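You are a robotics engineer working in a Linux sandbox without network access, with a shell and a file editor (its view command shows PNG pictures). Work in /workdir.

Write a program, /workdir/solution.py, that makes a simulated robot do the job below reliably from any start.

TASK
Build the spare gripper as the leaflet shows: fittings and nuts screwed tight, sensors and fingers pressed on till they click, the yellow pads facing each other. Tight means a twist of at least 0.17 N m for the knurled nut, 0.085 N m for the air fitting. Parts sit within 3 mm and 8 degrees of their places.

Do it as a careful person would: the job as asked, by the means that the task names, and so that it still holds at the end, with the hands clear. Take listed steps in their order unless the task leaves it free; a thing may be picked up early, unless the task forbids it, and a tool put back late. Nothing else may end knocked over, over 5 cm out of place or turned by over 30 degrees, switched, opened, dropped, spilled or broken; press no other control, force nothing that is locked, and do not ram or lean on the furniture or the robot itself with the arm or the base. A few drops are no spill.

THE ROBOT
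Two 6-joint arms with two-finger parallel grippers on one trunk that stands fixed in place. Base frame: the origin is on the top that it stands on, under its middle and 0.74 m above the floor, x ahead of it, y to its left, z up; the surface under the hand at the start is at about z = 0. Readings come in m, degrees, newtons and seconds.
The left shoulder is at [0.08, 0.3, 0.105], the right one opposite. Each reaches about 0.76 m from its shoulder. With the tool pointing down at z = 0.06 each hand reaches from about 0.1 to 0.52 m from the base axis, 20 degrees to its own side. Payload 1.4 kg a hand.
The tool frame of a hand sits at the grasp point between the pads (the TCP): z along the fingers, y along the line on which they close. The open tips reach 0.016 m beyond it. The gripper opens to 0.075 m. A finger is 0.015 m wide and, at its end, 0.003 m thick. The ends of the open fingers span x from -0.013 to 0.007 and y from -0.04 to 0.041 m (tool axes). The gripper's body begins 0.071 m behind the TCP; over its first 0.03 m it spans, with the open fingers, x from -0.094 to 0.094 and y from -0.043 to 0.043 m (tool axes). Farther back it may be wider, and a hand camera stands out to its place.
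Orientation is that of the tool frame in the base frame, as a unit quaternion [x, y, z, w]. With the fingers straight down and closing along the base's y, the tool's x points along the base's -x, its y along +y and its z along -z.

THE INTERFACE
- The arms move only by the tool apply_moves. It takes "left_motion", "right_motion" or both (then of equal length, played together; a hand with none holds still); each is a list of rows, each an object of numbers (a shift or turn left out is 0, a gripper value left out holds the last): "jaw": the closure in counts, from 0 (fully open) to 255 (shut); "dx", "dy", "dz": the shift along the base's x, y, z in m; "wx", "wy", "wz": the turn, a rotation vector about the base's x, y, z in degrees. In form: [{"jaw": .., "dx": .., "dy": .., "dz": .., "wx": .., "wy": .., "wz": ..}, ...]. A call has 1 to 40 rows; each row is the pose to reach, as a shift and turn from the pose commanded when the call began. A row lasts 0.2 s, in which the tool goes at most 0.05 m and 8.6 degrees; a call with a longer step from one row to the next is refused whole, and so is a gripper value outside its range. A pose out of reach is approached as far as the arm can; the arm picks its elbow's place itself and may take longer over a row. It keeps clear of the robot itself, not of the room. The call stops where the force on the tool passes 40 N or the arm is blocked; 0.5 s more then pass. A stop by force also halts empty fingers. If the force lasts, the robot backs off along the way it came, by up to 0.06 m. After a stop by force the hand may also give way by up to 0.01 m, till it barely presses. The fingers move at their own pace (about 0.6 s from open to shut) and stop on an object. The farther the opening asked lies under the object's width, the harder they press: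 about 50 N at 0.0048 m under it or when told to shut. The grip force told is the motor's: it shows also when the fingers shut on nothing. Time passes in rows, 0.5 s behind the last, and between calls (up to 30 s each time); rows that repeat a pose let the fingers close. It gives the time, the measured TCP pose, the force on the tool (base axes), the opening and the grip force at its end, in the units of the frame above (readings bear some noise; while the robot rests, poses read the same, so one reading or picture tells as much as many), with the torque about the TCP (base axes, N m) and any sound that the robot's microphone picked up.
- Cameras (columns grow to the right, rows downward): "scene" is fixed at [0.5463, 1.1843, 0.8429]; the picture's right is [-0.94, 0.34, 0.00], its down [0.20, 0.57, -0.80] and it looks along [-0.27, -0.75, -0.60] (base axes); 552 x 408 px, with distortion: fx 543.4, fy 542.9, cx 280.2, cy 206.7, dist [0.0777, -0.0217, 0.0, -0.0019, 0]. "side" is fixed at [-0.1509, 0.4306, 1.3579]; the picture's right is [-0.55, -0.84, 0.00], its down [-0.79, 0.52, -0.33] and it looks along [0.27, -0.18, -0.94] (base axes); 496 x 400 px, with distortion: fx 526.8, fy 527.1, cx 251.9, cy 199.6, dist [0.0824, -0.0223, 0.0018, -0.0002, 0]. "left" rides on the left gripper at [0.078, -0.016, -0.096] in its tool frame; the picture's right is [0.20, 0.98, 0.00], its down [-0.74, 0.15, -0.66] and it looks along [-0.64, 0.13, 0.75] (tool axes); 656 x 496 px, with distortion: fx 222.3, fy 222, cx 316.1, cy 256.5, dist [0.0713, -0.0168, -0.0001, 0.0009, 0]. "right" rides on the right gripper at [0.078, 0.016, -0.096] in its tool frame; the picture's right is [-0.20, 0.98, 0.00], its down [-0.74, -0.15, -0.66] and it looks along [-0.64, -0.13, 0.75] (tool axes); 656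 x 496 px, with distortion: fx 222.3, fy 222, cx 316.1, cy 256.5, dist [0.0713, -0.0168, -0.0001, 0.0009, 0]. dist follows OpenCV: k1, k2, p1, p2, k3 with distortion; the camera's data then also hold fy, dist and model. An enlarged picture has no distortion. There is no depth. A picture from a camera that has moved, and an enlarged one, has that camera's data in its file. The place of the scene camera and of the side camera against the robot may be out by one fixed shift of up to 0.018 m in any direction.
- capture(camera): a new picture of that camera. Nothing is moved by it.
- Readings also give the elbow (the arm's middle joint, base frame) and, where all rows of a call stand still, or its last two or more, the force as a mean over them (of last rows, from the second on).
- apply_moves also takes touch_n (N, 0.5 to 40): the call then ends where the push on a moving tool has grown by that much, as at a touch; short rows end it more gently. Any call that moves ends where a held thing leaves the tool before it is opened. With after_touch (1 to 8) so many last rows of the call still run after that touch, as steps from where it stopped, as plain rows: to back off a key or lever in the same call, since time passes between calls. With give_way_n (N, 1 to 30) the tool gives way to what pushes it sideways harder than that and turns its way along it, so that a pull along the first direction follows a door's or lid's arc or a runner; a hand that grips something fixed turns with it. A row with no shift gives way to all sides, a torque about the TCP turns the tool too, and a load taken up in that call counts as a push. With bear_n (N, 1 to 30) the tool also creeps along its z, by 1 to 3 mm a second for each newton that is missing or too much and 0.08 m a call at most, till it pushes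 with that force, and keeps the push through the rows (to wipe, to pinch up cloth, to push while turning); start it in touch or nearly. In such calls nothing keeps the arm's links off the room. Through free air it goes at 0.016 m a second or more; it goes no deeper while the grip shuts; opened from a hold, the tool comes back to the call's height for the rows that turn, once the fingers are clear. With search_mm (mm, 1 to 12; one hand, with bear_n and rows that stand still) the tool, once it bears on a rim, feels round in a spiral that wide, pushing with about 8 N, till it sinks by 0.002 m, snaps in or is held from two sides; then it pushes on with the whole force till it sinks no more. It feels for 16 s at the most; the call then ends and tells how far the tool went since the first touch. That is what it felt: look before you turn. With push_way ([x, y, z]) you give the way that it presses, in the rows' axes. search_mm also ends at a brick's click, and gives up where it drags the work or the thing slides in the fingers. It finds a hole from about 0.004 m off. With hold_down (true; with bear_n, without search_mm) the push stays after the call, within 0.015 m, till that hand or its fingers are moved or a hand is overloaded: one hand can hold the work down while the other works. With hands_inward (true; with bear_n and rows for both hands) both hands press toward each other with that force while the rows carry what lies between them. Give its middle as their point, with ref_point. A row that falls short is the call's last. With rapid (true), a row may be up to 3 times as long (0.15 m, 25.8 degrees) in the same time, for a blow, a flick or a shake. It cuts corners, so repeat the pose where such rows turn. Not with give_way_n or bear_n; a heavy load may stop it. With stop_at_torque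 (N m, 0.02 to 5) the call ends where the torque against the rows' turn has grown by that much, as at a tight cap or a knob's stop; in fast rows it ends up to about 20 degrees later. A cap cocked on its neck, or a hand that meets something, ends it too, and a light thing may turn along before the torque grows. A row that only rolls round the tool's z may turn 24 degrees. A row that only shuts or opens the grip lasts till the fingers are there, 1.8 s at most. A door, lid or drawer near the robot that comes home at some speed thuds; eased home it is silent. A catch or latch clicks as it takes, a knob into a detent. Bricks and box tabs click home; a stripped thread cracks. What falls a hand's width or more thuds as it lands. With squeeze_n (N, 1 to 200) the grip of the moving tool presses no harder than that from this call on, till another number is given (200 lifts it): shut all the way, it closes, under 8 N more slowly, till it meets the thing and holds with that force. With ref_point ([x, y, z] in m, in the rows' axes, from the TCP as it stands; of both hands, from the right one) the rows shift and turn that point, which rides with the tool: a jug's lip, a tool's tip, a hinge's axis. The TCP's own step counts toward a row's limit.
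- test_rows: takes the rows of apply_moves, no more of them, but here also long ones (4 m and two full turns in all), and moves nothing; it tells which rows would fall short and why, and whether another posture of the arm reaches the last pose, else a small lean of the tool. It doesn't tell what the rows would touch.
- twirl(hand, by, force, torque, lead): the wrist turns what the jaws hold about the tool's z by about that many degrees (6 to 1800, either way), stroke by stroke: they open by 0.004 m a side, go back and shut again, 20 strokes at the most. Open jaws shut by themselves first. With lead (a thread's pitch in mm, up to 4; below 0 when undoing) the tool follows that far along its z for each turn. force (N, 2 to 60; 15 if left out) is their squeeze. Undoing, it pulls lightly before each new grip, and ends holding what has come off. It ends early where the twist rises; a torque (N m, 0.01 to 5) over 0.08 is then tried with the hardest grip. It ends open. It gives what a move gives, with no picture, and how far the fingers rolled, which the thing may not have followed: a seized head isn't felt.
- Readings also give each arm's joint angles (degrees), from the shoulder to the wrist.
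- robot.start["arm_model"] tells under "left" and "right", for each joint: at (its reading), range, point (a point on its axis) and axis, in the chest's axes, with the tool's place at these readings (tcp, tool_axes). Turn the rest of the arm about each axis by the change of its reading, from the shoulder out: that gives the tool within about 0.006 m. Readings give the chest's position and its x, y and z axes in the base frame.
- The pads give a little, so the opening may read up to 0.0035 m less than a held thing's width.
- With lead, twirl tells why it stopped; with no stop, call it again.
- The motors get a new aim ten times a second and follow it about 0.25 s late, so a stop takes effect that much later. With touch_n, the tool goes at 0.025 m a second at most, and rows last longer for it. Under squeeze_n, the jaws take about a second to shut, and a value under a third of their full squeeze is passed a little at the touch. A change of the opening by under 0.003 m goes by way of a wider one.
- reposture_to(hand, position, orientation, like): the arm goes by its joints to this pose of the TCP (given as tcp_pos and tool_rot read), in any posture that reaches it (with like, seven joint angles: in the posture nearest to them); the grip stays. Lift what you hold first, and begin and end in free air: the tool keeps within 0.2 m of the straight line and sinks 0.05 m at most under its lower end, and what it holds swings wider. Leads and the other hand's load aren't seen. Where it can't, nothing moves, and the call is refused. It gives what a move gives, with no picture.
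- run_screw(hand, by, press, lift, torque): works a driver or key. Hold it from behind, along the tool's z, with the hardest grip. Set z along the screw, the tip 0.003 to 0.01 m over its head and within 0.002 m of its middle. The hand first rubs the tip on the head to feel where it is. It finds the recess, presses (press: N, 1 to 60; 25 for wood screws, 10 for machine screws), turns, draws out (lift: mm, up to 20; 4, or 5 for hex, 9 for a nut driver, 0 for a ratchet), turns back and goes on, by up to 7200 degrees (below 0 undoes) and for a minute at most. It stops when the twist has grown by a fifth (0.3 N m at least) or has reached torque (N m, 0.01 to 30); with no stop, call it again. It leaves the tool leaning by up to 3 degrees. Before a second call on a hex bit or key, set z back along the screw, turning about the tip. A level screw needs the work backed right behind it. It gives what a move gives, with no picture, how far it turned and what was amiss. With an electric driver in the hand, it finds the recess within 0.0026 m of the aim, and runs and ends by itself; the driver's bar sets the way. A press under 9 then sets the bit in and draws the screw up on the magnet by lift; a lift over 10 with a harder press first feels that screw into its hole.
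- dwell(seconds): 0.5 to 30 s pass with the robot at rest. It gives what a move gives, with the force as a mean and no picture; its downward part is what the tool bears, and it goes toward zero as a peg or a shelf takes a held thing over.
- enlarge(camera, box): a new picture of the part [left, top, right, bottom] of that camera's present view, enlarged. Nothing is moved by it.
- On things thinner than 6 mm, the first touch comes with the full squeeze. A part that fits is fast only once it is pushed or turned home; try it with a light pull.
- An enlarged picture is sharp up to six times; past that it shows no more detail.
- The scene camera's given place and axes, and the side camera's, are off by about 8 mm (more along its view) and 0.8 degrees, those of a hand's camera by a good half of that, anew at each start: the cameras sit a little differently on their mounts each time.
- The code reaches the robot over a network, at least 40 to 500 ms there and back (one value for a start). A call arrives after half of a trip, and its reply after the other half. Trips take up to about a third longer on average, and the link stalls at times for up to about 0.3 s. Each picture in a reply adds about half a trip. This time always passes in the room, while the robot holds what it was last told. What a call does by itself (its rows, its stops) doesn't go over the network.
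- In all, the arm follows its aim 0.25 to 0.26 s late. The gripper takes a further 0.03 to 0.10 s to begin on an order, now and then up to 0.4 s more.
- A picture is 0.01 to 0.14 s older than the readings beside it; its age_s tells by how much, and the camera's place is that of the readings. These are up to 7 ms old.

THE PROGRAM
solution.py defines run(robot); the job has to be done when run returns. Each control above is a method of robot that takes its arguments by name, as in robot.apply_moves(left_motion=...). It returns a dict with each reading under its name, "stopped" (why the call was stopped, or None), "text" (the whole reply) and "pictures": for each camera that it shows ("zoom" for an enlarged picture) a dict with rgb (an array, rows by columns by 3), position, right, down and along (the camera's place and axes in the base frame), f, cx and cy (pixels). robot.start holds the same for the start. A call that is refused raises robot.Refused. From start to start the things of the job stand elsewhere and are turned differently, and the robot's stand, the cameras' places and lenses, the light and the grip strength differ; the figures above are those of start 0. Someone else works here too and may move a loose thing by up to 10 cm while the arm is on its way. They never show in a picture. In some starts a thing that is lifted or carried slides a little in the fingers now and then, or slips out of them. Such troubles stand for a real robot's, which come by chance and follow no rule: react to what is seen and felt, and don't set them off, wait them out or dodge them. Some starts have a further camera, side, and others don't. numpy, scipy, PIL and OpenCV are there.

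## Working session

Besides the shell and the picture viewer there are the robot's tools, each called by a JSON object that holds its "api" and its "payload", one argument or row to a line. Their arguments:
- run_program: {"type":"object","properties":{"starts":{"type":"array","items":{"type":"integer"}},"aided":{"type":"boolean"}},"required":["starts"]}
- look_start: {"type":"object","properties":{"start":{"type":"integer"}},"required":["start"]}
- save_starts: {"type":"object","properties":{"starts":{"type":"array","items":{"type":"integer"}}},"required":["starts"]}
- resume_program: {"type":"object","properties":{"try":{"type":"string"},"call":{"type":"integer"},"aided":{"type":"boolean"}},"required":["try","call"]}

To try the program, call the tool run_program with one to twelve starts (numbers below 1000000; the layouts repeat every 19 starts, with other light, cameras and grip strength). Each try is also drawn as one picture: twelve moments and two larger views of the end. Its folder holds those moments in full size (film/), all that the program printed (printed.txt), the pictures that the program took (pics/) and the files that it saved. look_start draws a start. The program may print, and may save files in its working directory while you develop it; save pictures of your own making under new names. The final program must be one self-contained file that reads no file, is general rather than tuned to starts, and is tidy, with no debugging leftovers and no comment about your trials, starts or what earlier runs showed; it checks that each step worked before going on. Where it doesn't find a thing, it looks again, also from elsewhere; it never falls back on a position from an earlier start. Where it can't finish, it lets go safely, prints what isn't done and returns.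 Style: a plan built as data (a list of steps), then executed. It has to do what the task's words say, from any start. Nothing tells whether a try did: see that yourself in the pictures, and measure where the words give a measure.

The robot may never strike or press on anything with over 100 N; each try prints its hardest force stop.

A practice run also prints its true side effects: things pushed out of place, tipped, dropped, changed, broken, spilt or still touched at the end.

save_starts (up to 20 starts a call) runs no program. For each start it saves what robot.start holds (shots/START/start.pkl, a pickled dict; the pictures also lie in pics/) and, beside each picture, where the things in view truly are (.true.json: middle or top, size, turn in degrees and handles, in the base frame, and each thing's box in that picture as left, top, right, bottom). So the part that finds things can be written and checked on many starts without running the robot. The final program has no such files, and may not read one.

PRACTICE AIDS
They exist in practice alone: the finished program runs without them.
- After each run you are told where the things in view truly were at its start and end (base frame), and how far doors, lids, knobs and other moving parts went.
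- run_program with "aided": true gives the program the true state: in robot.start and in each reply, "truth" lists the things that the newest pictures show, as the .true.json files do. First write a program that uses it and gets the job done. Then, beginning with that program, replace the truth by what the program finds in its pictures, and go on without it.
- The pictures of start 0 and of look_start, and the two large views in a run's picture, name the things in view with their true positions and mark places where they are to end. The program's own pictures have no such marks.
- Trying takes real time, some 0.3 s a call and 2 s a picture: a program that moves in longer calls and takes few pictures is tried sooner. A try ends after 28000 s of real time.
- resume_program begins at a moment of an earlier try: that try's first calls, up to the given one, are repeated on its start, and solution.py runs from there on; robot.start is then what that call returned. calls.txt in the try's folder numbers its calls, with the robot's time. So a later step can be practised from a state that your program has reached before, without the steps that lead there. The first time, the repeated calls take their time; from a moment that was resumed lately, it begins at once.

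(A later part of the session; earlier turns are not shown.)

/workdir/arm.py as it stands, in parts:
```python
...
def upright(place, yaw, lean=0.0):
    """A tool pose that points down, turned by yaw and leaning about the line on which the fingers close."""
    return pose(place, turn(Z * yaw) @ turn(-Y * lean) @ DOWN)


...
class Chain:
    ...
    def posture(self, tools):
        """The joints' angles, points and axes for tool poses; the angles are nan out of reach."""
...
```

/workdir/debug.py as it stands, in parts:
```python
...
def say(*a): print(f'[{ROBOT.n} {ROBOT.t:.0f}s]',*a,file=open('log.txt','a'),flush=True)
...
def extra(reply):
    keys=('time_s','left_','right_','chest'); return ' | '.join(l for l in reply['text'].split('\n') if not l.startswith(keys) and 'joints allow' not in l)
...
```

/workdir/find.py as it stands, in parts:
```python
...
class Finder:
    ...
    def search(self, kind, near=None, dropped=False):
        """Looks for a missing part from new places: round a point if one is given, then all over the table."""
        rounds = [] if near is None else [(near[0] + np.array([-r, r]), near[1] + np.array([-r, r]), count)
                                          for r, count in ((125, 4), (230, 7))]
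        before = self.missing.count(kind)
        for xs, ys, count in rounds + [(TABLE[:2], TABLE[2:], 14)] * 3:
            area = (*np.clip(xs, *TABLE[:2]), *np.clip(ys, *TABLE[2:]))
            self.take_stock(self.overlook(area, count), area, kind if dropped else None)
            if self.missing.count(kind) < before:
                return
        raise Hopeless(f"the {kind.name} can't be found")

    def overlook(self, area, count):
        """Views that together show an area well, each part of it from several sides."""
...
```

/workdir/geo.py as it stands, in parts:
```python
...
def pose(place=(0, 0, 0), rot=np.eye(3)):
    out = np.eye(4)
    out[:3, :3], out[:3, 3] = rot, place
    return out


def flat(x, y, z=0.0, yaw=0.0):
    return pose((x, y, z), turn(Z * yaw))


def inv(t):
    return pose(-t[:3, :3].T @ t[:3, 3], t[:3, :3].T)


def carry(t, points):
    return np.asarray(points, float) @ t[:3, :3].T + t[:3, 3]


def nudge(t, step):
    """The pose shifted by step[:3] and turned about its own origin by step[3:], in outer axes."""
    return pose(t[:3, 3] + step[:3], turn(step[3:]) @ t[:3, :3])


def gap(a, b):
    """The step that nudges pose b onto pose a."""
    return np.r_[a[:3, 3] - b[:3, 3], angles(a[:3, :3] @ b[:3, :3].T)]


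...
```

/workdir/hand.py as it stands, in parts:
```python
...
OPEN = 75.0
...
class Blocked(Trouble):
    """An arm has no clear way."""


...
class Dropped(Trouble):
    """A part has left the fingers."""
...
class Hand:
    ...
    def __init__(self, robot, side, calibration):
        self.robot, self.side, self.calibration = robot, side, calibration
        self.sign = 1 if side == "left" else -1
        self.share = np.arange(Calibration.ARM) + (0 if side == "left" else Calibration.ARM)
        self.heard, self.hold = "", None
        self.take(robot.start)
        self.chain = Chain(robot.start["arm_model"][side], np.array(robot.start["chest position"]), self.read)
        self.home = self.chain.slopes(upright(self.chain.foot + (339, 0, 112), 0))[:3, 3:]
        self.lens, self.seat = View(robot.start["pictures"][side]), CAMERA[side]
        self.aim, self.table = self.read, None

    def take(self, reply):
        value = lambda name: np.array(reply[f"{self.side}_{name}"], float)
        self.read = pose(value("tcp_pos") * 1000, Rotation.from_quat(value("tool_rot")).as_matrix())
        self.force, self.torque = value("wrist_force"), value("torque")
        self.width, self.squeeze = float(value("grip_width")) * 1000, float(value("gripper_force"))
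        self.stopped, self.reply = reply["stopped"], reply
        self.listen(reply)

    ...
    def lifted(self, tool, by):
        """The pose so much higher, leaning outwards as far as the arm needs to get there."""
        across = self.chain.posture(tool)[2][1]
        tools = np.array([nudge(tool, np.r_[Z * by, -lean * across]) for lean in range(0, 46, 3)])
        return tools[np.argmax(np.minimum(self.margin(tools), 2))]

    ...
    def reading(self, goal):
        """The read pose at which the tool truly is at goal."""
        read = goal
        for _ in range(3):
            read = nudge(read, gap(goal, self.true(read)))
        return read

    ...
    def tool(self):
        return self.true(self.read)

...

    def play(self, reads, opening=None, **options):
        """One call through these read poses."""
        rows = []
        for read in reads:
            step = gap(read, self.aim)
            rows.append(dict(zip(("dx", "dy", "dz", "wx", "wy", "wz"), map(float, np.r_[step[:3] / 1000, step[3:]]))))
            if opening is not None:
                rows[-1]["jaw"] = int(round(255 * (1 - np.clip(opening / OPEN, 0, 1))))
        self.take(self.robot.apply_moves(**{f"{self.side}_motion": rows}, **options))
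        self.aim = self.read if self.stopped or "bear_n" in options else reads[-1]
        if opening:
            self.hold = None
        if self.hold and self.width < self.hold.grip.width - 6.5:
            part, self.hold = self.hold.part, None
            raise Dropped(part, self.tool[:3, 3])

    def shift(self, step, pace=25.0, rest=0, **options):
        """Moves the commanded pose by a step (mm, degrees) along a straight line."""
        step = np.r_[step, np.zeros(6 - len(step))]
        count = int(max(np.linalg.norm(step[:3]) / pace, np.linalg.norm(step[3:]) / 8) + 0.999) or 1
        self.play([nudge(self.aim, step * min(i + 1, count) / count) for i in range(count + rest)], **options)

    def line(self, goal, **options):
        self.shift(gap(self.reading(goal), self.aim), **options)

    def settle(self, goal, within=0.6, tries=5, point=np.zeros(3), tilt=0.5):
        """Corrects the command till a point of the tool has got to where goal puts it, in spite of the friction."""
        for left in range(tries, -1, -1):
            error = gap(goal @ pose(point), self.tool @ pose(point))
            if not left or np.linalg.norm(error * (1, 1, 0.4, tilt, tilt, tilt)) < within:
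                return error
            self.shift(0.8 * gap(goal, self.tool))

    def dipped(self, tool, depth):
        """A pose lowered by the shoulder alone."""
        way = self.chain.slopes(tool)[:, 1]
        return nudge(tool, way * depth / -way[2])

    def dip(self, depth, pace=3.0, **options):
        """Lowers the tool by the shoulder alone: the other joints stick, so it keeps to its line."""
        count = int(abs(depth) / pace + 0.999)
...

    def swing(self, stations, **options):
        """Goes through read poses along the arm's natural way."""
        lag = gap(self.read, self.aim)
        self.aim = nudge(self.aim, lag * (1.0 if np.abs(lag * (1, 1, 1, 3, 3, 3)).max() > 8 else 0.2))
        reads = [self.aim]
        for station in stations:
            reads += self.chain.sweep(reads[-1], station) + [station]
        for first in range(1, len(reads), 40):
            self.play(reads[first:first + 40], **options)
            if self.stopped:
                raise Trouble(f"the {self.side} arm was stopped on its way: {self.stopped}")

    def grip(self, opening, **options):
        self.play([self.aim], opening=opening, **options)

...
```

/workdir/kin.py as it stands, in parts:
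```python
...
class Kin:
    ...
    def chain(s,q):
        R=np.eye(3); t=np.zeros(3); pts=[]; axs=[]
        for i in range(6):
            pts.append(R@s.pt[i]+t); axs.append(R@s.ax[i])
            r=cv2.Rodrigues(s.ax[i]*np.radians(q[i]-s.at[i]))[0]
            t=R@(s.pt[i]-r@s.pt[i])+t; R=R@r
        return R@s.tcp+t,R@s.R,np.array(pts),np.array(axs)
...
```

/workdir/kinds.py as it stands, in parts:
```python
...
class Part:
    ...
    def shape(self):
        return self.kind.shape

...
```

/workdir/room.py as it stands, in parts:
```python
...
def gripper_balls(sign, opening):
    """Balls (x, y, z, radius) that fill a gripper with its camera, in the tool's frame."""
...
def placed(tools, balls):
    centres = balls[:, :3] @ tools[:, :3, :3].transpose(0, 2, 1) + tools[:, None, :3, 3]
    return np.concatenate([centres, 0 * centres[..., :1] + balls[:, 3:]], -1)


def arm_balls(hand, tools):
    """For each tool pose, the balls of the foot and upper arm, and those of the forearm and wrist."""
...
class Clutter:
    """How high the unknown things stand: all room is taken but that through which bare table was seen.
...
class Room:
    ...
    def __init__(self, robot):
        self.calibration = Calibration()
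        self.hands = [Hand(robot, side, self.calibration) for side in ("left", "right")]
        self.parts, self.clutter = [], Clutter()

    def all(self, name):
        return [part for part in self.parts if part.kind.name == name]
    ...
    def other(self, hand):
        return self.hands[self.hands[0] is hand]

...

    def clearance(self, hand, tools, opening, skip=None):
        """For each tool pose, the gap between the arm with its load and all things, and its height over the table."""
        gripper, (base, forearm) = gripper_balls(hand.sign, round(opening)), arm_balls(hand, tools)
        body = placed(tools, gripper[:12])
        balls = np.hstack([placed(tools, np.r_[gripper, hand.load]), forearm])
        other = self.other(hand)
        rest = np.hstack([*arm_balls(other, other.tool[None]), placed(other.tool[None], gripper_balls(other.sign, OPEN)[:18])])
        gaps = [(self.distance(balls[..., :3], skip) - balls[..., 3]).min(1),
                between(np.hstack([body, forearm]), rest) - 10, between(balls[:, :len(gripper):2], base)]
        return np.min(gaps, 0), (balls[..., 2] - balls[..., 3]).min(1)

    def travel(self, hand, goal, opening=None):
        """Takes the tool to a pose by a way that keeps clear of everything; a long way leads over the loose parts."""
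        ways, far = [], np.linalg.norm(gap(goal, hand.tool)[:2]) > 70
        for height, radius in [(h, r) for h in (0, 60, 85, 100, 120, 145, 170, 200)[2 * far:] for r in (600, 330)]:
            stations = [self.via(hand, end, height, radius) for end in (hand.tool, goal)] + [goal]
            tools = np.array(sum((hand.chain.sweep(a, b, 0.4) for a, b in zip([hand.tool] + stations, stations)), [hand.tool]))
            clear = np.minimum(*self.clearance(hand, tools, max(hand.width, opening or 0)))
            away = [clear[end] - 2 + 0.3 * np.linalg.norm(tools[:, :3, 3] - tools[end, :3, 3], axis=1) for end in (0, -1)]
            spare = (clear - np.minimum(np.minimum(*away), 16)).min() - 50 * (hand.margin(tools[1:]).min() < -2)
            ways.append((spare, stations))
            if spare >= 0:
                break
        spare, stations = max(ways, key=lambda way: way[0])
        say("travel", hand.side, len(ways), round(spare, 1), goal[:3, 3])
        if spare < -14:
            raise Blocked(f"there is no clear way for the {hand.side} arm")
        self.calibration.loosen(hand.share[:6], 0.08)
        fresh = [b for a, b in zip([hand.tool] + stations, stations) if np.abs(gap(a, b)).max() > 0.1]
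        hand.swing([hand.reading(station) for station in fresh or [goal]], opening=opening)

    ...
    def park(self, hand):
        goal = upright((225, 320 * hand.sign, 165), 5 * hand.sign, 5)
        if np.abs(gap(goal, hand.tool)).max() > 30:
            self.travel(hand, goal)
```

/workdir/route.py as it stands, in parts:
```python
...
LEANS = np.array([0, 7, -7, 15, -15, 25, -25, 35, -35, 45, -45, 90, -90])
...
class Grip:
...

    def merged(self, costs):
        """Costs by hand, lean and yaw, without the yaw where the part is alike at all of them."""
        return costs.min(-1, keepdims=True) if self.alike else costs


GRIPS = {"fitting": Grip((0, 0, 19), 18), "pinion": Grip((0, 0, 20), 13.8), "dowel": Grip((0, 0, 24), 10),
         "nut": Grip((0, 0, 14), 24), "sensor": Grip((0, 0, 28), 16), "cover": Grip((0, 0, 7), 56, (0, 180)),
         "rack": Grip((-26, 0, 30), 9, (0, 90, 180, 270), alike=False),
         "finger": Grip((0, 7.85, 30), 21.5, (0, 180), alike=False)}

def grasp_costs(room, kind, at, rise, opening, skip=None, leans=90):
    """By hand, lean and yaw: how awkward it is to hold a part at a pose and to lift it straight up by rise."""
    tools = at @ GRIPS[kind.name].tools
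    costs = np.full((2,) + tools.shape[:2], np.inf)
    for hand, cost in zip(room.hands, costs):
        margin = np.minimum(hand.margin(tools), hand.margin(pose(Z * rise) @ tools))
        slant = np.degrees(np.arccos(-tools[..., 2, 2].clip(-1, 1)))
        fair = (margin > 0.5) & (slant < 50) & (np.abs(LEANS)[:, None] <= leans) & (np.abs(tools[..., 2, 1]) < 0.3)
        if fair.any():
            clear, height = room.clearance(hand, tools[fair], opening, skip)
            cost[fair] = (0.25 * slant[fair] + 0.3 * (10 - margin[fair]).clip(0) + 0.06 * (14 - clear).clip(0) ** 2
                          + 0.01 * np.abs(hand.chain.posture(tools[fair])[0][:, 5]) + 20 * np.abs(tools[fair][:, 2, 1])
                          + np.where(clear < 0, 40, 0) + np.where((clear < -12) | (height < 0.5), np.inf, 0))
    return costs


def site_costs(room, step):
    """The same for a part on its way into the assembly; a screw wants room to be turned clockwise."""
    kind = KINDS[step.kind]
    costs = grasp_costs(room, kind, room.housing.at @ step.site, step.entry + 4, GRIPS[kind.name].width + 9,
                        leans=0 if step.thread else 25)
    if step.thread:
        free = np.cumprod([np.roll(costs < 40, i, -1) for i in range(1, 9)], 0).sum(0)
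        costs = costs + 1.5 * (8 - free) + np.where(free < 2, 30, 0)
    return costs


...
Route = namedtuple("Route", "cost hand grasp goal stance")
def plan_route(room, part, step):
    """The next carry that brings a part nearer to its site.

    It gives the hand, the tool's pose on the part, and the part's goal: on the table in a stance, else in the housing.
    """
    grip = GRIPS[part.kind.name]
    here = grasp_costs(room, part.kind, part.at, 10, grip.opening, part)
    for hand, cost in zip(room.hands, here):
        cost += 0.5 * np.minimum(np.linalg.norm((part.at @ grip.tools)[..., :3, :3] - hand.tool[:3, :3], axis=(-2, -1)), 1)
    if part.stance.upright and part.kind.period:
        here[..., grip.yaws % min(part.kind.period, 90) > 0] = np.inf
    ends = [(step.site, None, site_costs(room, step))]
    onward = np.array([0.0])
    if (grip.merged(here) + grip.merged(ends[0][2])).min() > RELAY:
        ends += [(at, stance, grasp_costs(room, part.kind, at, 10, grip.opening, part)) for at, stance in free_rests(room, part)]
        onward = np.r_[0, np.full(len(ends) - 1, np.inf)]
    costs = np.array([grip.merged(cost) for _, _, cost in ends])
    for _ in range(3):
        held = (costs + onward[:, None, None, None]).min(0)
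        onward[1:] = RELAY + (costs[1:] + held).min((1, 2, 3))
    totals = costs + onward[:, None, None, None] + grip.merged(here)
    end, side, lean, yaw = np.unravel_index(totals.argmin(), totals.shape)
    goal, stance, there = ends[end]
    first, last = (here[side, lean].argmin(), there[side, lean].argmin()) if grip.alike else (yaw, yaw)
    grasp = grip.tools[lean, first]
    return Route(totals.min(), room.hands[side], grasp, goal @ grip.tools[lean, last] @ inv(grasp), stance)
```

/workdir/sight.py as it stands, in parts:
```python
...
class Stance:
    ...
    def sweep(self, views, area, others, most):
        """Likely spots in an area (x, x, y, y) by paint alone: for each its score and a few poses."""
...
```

View /workdir/v/a.png

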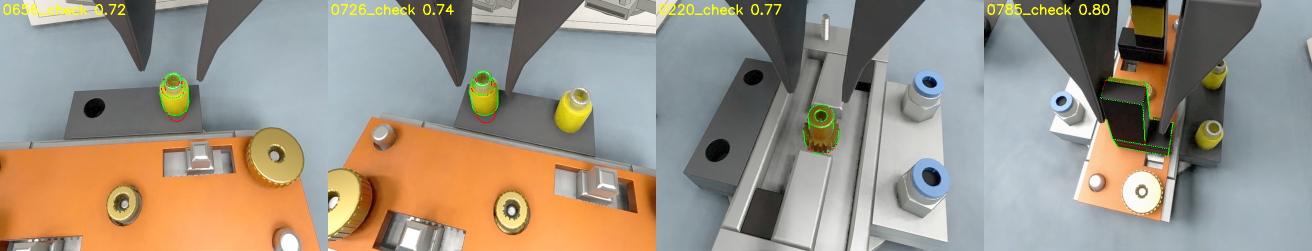

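```bash
cd /workdir && mkdir -p old/ctx9 && cp *.py old/ctx9/ && python3 - <<'E'
import re
def sub(f,a,b,n=1):
    s=open(f).read(); assert s.count(a)>=1,(f,a); open(f,'w').write(s.replace(a,b) if n==0 else s.replace(a,b,n))
s=open('hand.py').read()
a=s.index('    def play(self'); b=s.index('    def dipped(self')
s=s[:a]+'''    def play(self, reads, opening=None, **options):
        """Goes through read poses, in rows and calls no longer than the robot takes."""
        path, longest = [self.aim], np.array([48, 8.3]) * (3 if options.get("rapid") else 1)
        for read in reads:
            start, step = path[-1], gap(read, path[-1])
            count = int((np.linalg.norm(step.reshape(2, 3), axis=1) / longest).max()) + 1
            path += [nudge(start, step * (i + 1) / count) for i in range(count)]
        jaw = {} if opening is None else {"jaw": int(round(255 * (1 - np.clip(opening / OPEN, 0, 1))))}
        for first in range(1, len(path), 40):
            steps = [gap(read, path[first - 1]) / (1000, 1000, 1000, 1, 1, 1) for read in path[first:first + 40]]
            rows = [dict(zip(("dx", "dy", "dz", "wx", "wy", "wz"), map(float, step)), **jaw) for step in steps]
            try:
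                self.take(self.robot.apply_moves(**{f"{self.side}_motion": rows}, **options))
            except self.robot.Refused as refusal:
                raise Blocked(f"a move was refused: {refusal}") from refusal
            self.aim = self.read if self.stopped or self.short or "bear_n" in options else path[first + len(rows) - 1]
            if self.stopped or self.short: say("STOP", self.side, extra(self.reply)[:200])
            if opening:
                self.hold = None
            if self.hold and self.width < self.hold.grip.width - 6.5:
                part, self.hold = self.hold.part, None
                raise Dropped(part, self.tool[:3, 3])
            if self.stopped:
                return

    def shift(self, step, pace=25.0, rest=0, **options):
        """Moves the commanded pose by a step (mm, degrees) along a straight line."""
        step = np.r_[step, np.zeros(6 - len(step))]
        count = int(max(np.linalg.norm(step[:3]) / pace, np.linalg.norm(step[3:]) / 8) + 0.999) or 1
        self.play([nudge(self.aim, step * min(i + 1, count) / count) for i in range(count + rest)], **options)

    def line(self, goal, **options):
        self.shift(gap(self.reading(goal), self.aim), **options)

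    def allow(self, share):
        """Takes a share of the tool's present lag behind its command as lasting, so that later moves make up for it."""
        self.aim = nudge(self.aim, share * gap(self.read, self.aim))

    def settle(self, goal, within=0.6, tries=5, point=np.zeros(3), tilt=0.5):
        """Corrects the command till a point of the tool has got to where goal puts it, in spite of the friction."""
        for left in range(tries, -1, -1):
            error = gap(goal @ pose(point), self.tool @ pose(point))
            if not left or np.linalg.norm(error * (1, 1, 0.4, tilt, tilt, tilt)) < within:
                break
            self.shift(0.8 * gap(goal, self.tool))
        if np.abs(error * (1, 1, 0.6, 0.6, 0.6, 0.6)).max() > 6:
            raise Blocked(f"the {self.side} hand doesn't get to its place")
        self.allow(0.5)
        return error

'''+s[b:]
a=s.index('    def swing(self'); b=s.index('    def grip(self')
s=s[:a]+'''    def swing(self, stations, **options):
        """Goes through read poses along the arm's natural way."""
        self.allow(0.2)
        reads = [self.aim]
        for station in stations:
            reads += self.chain.sweep(reads[-1], station) + [station]
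        self.play(reads[1:], **options)
        if self.stopped:
            raise Blocked(f"the {self.side} arm was stopped on its way: {self.stopped}")

'''+s[b:]
s=s.replace('''        self.stopped, self.reply = reply["stopped"], reply
''','''        self.stopped, self.short = reply["stopped"], "out of reach" in reply["text"]
        self.reply = reply  # debug
''')
s=s.replace('''    """An arm has no clear way."""''','''    """An arm can't go the way that was chosen."""''')
open('hand.py','w').write(s)

sub('room.py','''        self.parts, self.clutter = [], Clutter()
''','''        self.parts, self.clutter = [], Clutter()
        self.shunned = []  # hands and tool poses at which something went wrong
''')
sub('room.py','''    def clearance(self, hand, tools, opening, skip=None):
        """For each tool pose, the gap between the arm with its load and all things, and its height over the table."""
''','''    def clearance(self, hand, tools, opening, skip=None, parked=True):
        """For each tool pose, the gap between the arm with its load and all things, and its height over the table.

        The other arm counts as parked, or else where it is.
        """
''')
sub('room.py','''        rest = np.hstack([*arm_balls(other, other.tool[None]), placed(other.tool[None], gripper_balls(other.sign, OPEN)[:18])])
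''','''        beside = (other.parking if parked else other.tool)[None]
        rest = np.hstack([*arm_balls(other, beside), placed(beside, gripper_balls(other.sign, OPEN)[:18])])
''')
sub('room.py','max(hand.width, opening or 0)))','max(hand.width, opening or 0), parked=False))')
sub('room.py','''        goal = upright((225, 320 * hand.sign, 165), 5 * hand.sign, 5)
        if np.abs(gap(goal, hand.tool)).max() > 30:
            self.travel(hand, goal)
''','''        if np.abs(gap(hand.parking, hand.tool)).max() > 30:
            self.travel(hand, hand.parking)

    def approach(self, hand, tool, rise, opening=None):
        """Takes a hand to so much above a pose, with the other one out of its way."""
        self.intent = hand, tool
        self.park(self.other(hand))
        self.travel(hand, hand.lifted(tool, rise), opening)
''')
sub('room.py','''        self.shunned = []  # hands and tool poses at which something went wrong
''','''        self.intent, self.shunned = None, []  # the hand and tool pose last aimed at, and those at which work went wrong
''')
sub('hand.py','''        self.aim, self.table = self.read, None
''','''        self.aim, self.table = self.read, None
        self.parking = upright((225, 320 * self.sign, 165), 5 * self.sign, 5)
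''')

s=open('route.py').read()
a=s.index('def grasp_costs'); b=s.index('def site_costs')
s=s[:a]+'''def near(tools, tool, distance, angle):
    """Which tool poses are within a distance and an angle of one."""
    cosine = (np.einsum("...ij,ij", tools[..., :3, :3], tool[:3, :3]) - 1) / 2
    return (np.linalg.norm(tools[..., :3, 3] - tool[:3, 3], axis=-1) < distance) & (cosine > np.cos(np.radians(angle)))


def grasp_costs(room, kind, at, rise, opening, skip=None, leans=90):
    """By hand, lean and yaw: how awkward it is to hold a part at a pose and to lift it straight up by rise."""
    tools = GRIPS[kind.name].on(at)
    costs = np.full((2,) + tools.shape[:2], np.inf)
    for hand, cost in zip(room.hands, costs):
        margin = np.minimum(hand.margin(tools), hand.margin(pose(Z * rise) @ tools))
        slant = np.degrees(np.arccos(-tools[..., 2, 2].clip(-1, 1)))
        fair = (margin > 0.5) & (slant < 50) & (np.abs(LEANS)[:, None] <= leans) & (np.abs(tools[..., 2, 1]) < 0.3)
        if fair.any():
            clear, height = room.clearance(hand, tools[fair], opening, skip)
            roll = hand.chain.posture(tools[fair])[0][:, 5]
            cost[fair] = (0.25 * slant[fair] + 20 * np.abs(tools[fair][:, 2, 1])
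                          + 0.3 * (10 - margin[fair]).clip(0) + 0.01 * np.abs(roll) + (np.abs(roll) - 105).clip(0)
                          + 0.06 * (14 - clear).clip(0) ** 2 + np.where(clear < 0, 40, 0)
                          + np.where((clear < -12) | (height < 0.5), np.inf, 0))
        cost += 20 * sum(near(tools, tool, 30, 20) for whose, tool in room.shunned if whose is hand)
    return costs


'''+s[b:]
s=s.replace('''    def merged(self, costs):''','''    def on(self, at):
        """The tool poses on a part at a pose; a flat-lying part is held nearer to the fingertips."""
        return pose(Z * max(7.5 - carry(at, self.point)[2], 0)) @ at @ self.tools

    def merged(self, costs):''')
s=s.replace('''        cost += 0.5 * np.minimum(np.linalg.norm((part.at @ grip.tools)[..., :3, :3] - hand.tool[:3, :3], axis=(-2, -1)), 1)
''','''        cost -= 5 * near(grip.on(part.at), hand.tool, 70, 9)
''')
s=s.replace('''    grasp = grip.tools[lean, first]
    return Route(totals.min(), room.hands[side], grasp, goal @ grip.tools[lean, last] @ inv(grasp), stance)''','''    return Route(totals.min(), room.hands[side], inv(part.at) @ grip.on(part.at)[lean, first],
                 goal @ grip.tools[lean, last] @ inv(grip.tools[lean, first]), stance)''')
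open('route.py','w').write(s)

sub('find.py','''            if self.missing.count(kind) < before:
                return
''','''            if self.missing.count(kind) < before:
                return
            if count > 4:
                self.misses.clear()
''')
E
cat > plan.py <<'E'
from route import *


class Thread(NamedTuple):
    length: float
    pitch: float
    twist: float  # N m at which it is tight


class Step(NamedTuple):
    name: str
    kind: str
    site: np.ndarray  # the part's pose in the housing
    entry: float  # how far above its site the part first meets the assembly
    thread: Thread = None
    click: bool = False
    slides: bool = False  # whether it stays free to slide along the housing

    @property
    def rest(self):
        """How far above its site the part gets without being screwed or pressed."""
        return self.thread.length if self.thread else 4.0 * self.click


FITTING, NUT = Thread(4.0, 1.337, 0.085), Thread(6.0, 1.0, 0.17)
HALF_TURN = flat(0, 0, 0, 180)
PLAN = [
    Step("first air fitting", "fitting", flat(25, -53.9, -8), 8.2, FITTING),
    Step("second air fitting", "fitting", flat(-25, -53.9, -8), 8.2, FITTING),
    Step("pinion", "pinion", flat(0, 0, -12), 19),
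    Step("first toothed jaw", "rack", flat(-10, -17.2, -12), 12, slides=True),
    Step("second toothed jaw", "rack", HALF_TURN @ flat(-10, -17.2, -12), 12, slides=True),
    Step("first dowel pin", "dowel", flat(71.15, -18, -12), 12),
    Step("second dowel pin", "dowel", flat(-71.15, 18, -12), 12),
    Step("cover", "cover", flat(0, 0, 0), 24),
    Step("first knurled nut", "nut", flat(71.2, 14.1, 8), 13.4, NUT),
    Step("second knurled nut", "nut", flat(-71.2, -14.1, 8), 13.4, NUT),
    Step("first sensor", "sensor", flat(25, 52.2, -18), 18.1, click=True),
    Step("second sensor", "sensor", flat(-25, 52.2, -18), 18.1, click=True),
    Step("first finger", "finger", flat(-34.8, -7.9, 10), 14, click=True, slides=True),
    Step("second finger", "finger", HALF_TURN @ flat(-34.8, -7.9, 10), 14, click=True, slides=True),
]
E
head -14 geo.py; grep -n "def fit" -A42 vis.py; grep -n "def likely_places" -A28 vis.py; grep -h " see " runs/025_*/log.txt | awk '{print $4, $(NF-1), $NF}' | sort -k2 -n | awk '$2<0.5||$3<0.42' | tr '\n' ';'
```

```text
from collections import namedtuple
from contextlib import suppress
from functools import cached_property, lru_cache
from operator import attrgetter

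import cv2
import numpy as np
from scipy.spatial import ConvexHull, cKDTree
from scipy.spatial.transform import Rotation

X, Y, Z = np.eye(3)


def unit(v):
213:def fit(view, shape, start, spread, reach=4.0, screens=(), prior=None):
214-    """The pose near start whose edges match the picture, with its share of matched edges and its certainty.
215-
216-    spread holds the expected error of the prior pose (mm and degrees, world axes); reach is the search width in mm.
217-    """
218-    prior = start if prior is None else prior
219-    stiffness = np.diag(1 / np.asarray(spread, float) ** 2)
220-    at, width = start, max(reach * view.scale(start[:3, 3]) / 2, 1.5)
221-    while True:
222-        edges = Edges(view, shape, at, 3 * width + 2, screens, blur=2.0 if width > 8 else 1.0)
223-        if len(edges.points) < 10:
224-            return at, 0.0, stiffness
225-        base = edges.offset(at)
226-        slopes = np.array([edges.offset(nudge(at, 0.01 * e)) - base for e in np.eye(6)]).T / 0.01
227-        step, start_gap = np.zeros(6), gap(at, prior)
228-        for narrow in np.geomspace(1, 0.5, 6):
229-            now = slopes @ step
230-            goal, weight = edges.pull(now, max(width * narrow, 1.0))
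231-            weight = weight / (max(width * narrow, 1.0) ** 2 + 1)
232-            certainty = slopes.T @ (slopes * weight[:, None]) + stiffness
233-            step += np.linalg.solve(certainty, slopes.T @ (weight * (goal - now)) - stiffness @ (start_gap + step))
234-        at = nudge(at, step)
235-        if width <= 1.5:
236-            return at, float(edges.support(at).mean()), certainty
237-        width = max(width / 2, 1.5)
238-
239-
240-def likely_places(view, shape, at, span, screens, most=2):
241-    """The level shifts of a pose, by up to span mm, under which the shape's edges line up best with the picture's."""
242-    edges, middle = Edges(view, shape, at, 2, screens), carry(at, shape.corners().mean(0))
243-    if len(edges.points) < 10:
244-        return [at]
245-    count = int(np.clip(span * view.scale(middle) / 1.5, 2, 12))
246-    step = span * view.scale(middle) / count
247-    corner = (edges.pixels.min(0) - (count + 2) * step).clip(0).astype(int)
248-    right, bottom = (edges.pixels.max(0) + (count + 2) * step).astype(int)
249-    dx, dy = (cv2.Sobel(view.tones()[corner[1]:bottom, corner[0]:right], cv2.CV_32F, k, 1 - k, scale=0.001)
250-              for k in (1, 0))
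251-    xx, xy, yy = (cv2.GaussianBlur(cv2.transform(p, np.ones((1, 3))), (0, 0), 0.5 * step) for p in (dx * dx, dx * dy, dy * dy))
252-    grain = cv2.merge([xx - yy, 2 * xy]) / (xx + yy + 0.03)[..., None]
253-    shifts = np.mgrid[-count:count + 1, -count:count + 1].reshape(2, -1).T * step
254-    pixels, (u, v) = edges.pixels[::len(edges.pixels) // 300 + 1], edges.normals[::len(edges.pixels) // 300 + 1].T
255-    scores = (sample(grain, pixels - corner + shifts[:, None], cv2.BORDER_CONSTANT) * np.c_[u * u - v * v, 2 * u * v]).sum((1, 2))
240:def likely_places(view, shape, at, span, screens, most=2):
241-    """The level shifts of a pose, by up to span mm, under which the shape's edges line up best with the picture's."""
242-    edges, middle = Edges(view, shape, at, 2, screens), carry(at, shape.corners().mean(0))
243-    if len(edges.points) < 10:
244-        return [at]
245-    count = int(np.clip(span * view.scale(middle) / 1.5, 2, 12))
246-    step = span * view.scale(middle) / count
247-    corner = (edges.pixels.min(0) - (count + 2) * step).clip(0).astype(int)
248-    right, bottom = (edges.pixels.max(0) + (count + 2) * step).astype(int)
249-    dx, dy = (cv2.Sobel(view.tones()[corner[1]:bottom, corner[0]:right], cv2.CV_32F, k, 1 - k, scale=0.001)
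250-              for k in (1, 0))
251-    xx, xy, yy = (cv2.GaussianBlur(cv2.transform(p, np.ones((1, 3))), (0, 0), 0.5 * step) for p in (dx * dx, dx * dy, dy * dy))
252-    grain = cv2.merge([xx - yy, 2 * xy]) / (xx + yy + 0.03)[..., None]
253-    shifts = np.mgrid[-count:count + 1, -count:count + 1].reshape(2, -1).T * step
254-    pixels, (u, v) = edges.pixels[::len(edges.pixels) // 300 + 1], edges.normals[::len(edges.pixels) // 300 + 1].T
255-    scores = (sample(grain, pixels - corner + shifts[:, None], cv2.BORDER_CONSTANT) * np.c_[u * u - v * v, 2 * u * v]).sum((1, 2))
256-    places = []
257-    for _ in range(most):
258-        best = shifts[scores.argmax()]
259-        places.append(pose(view.hit(view.project(middle) + best, middle[2]) - middle) @ at)
260-        scores[np.linalg.norm(shifts - best, axis=1) < 2.5 * step] = -np.inf
261-    return places
fitting 0.04 0.03;dowel 0.22 0.38;dowel 0.41 0.53;dowel 0.46 0.58;dowel 0.47 0.62;dowel 0.48 0.31;dowel 0.48 0.63;rack 0.49 0.62;rack 0.49 0.64;fitting 0.53 0.29;fitting 0.64 0.12;fitting 0.66 0.27;fitting 0.7 0.34;dowel 0.75 0.18;
```

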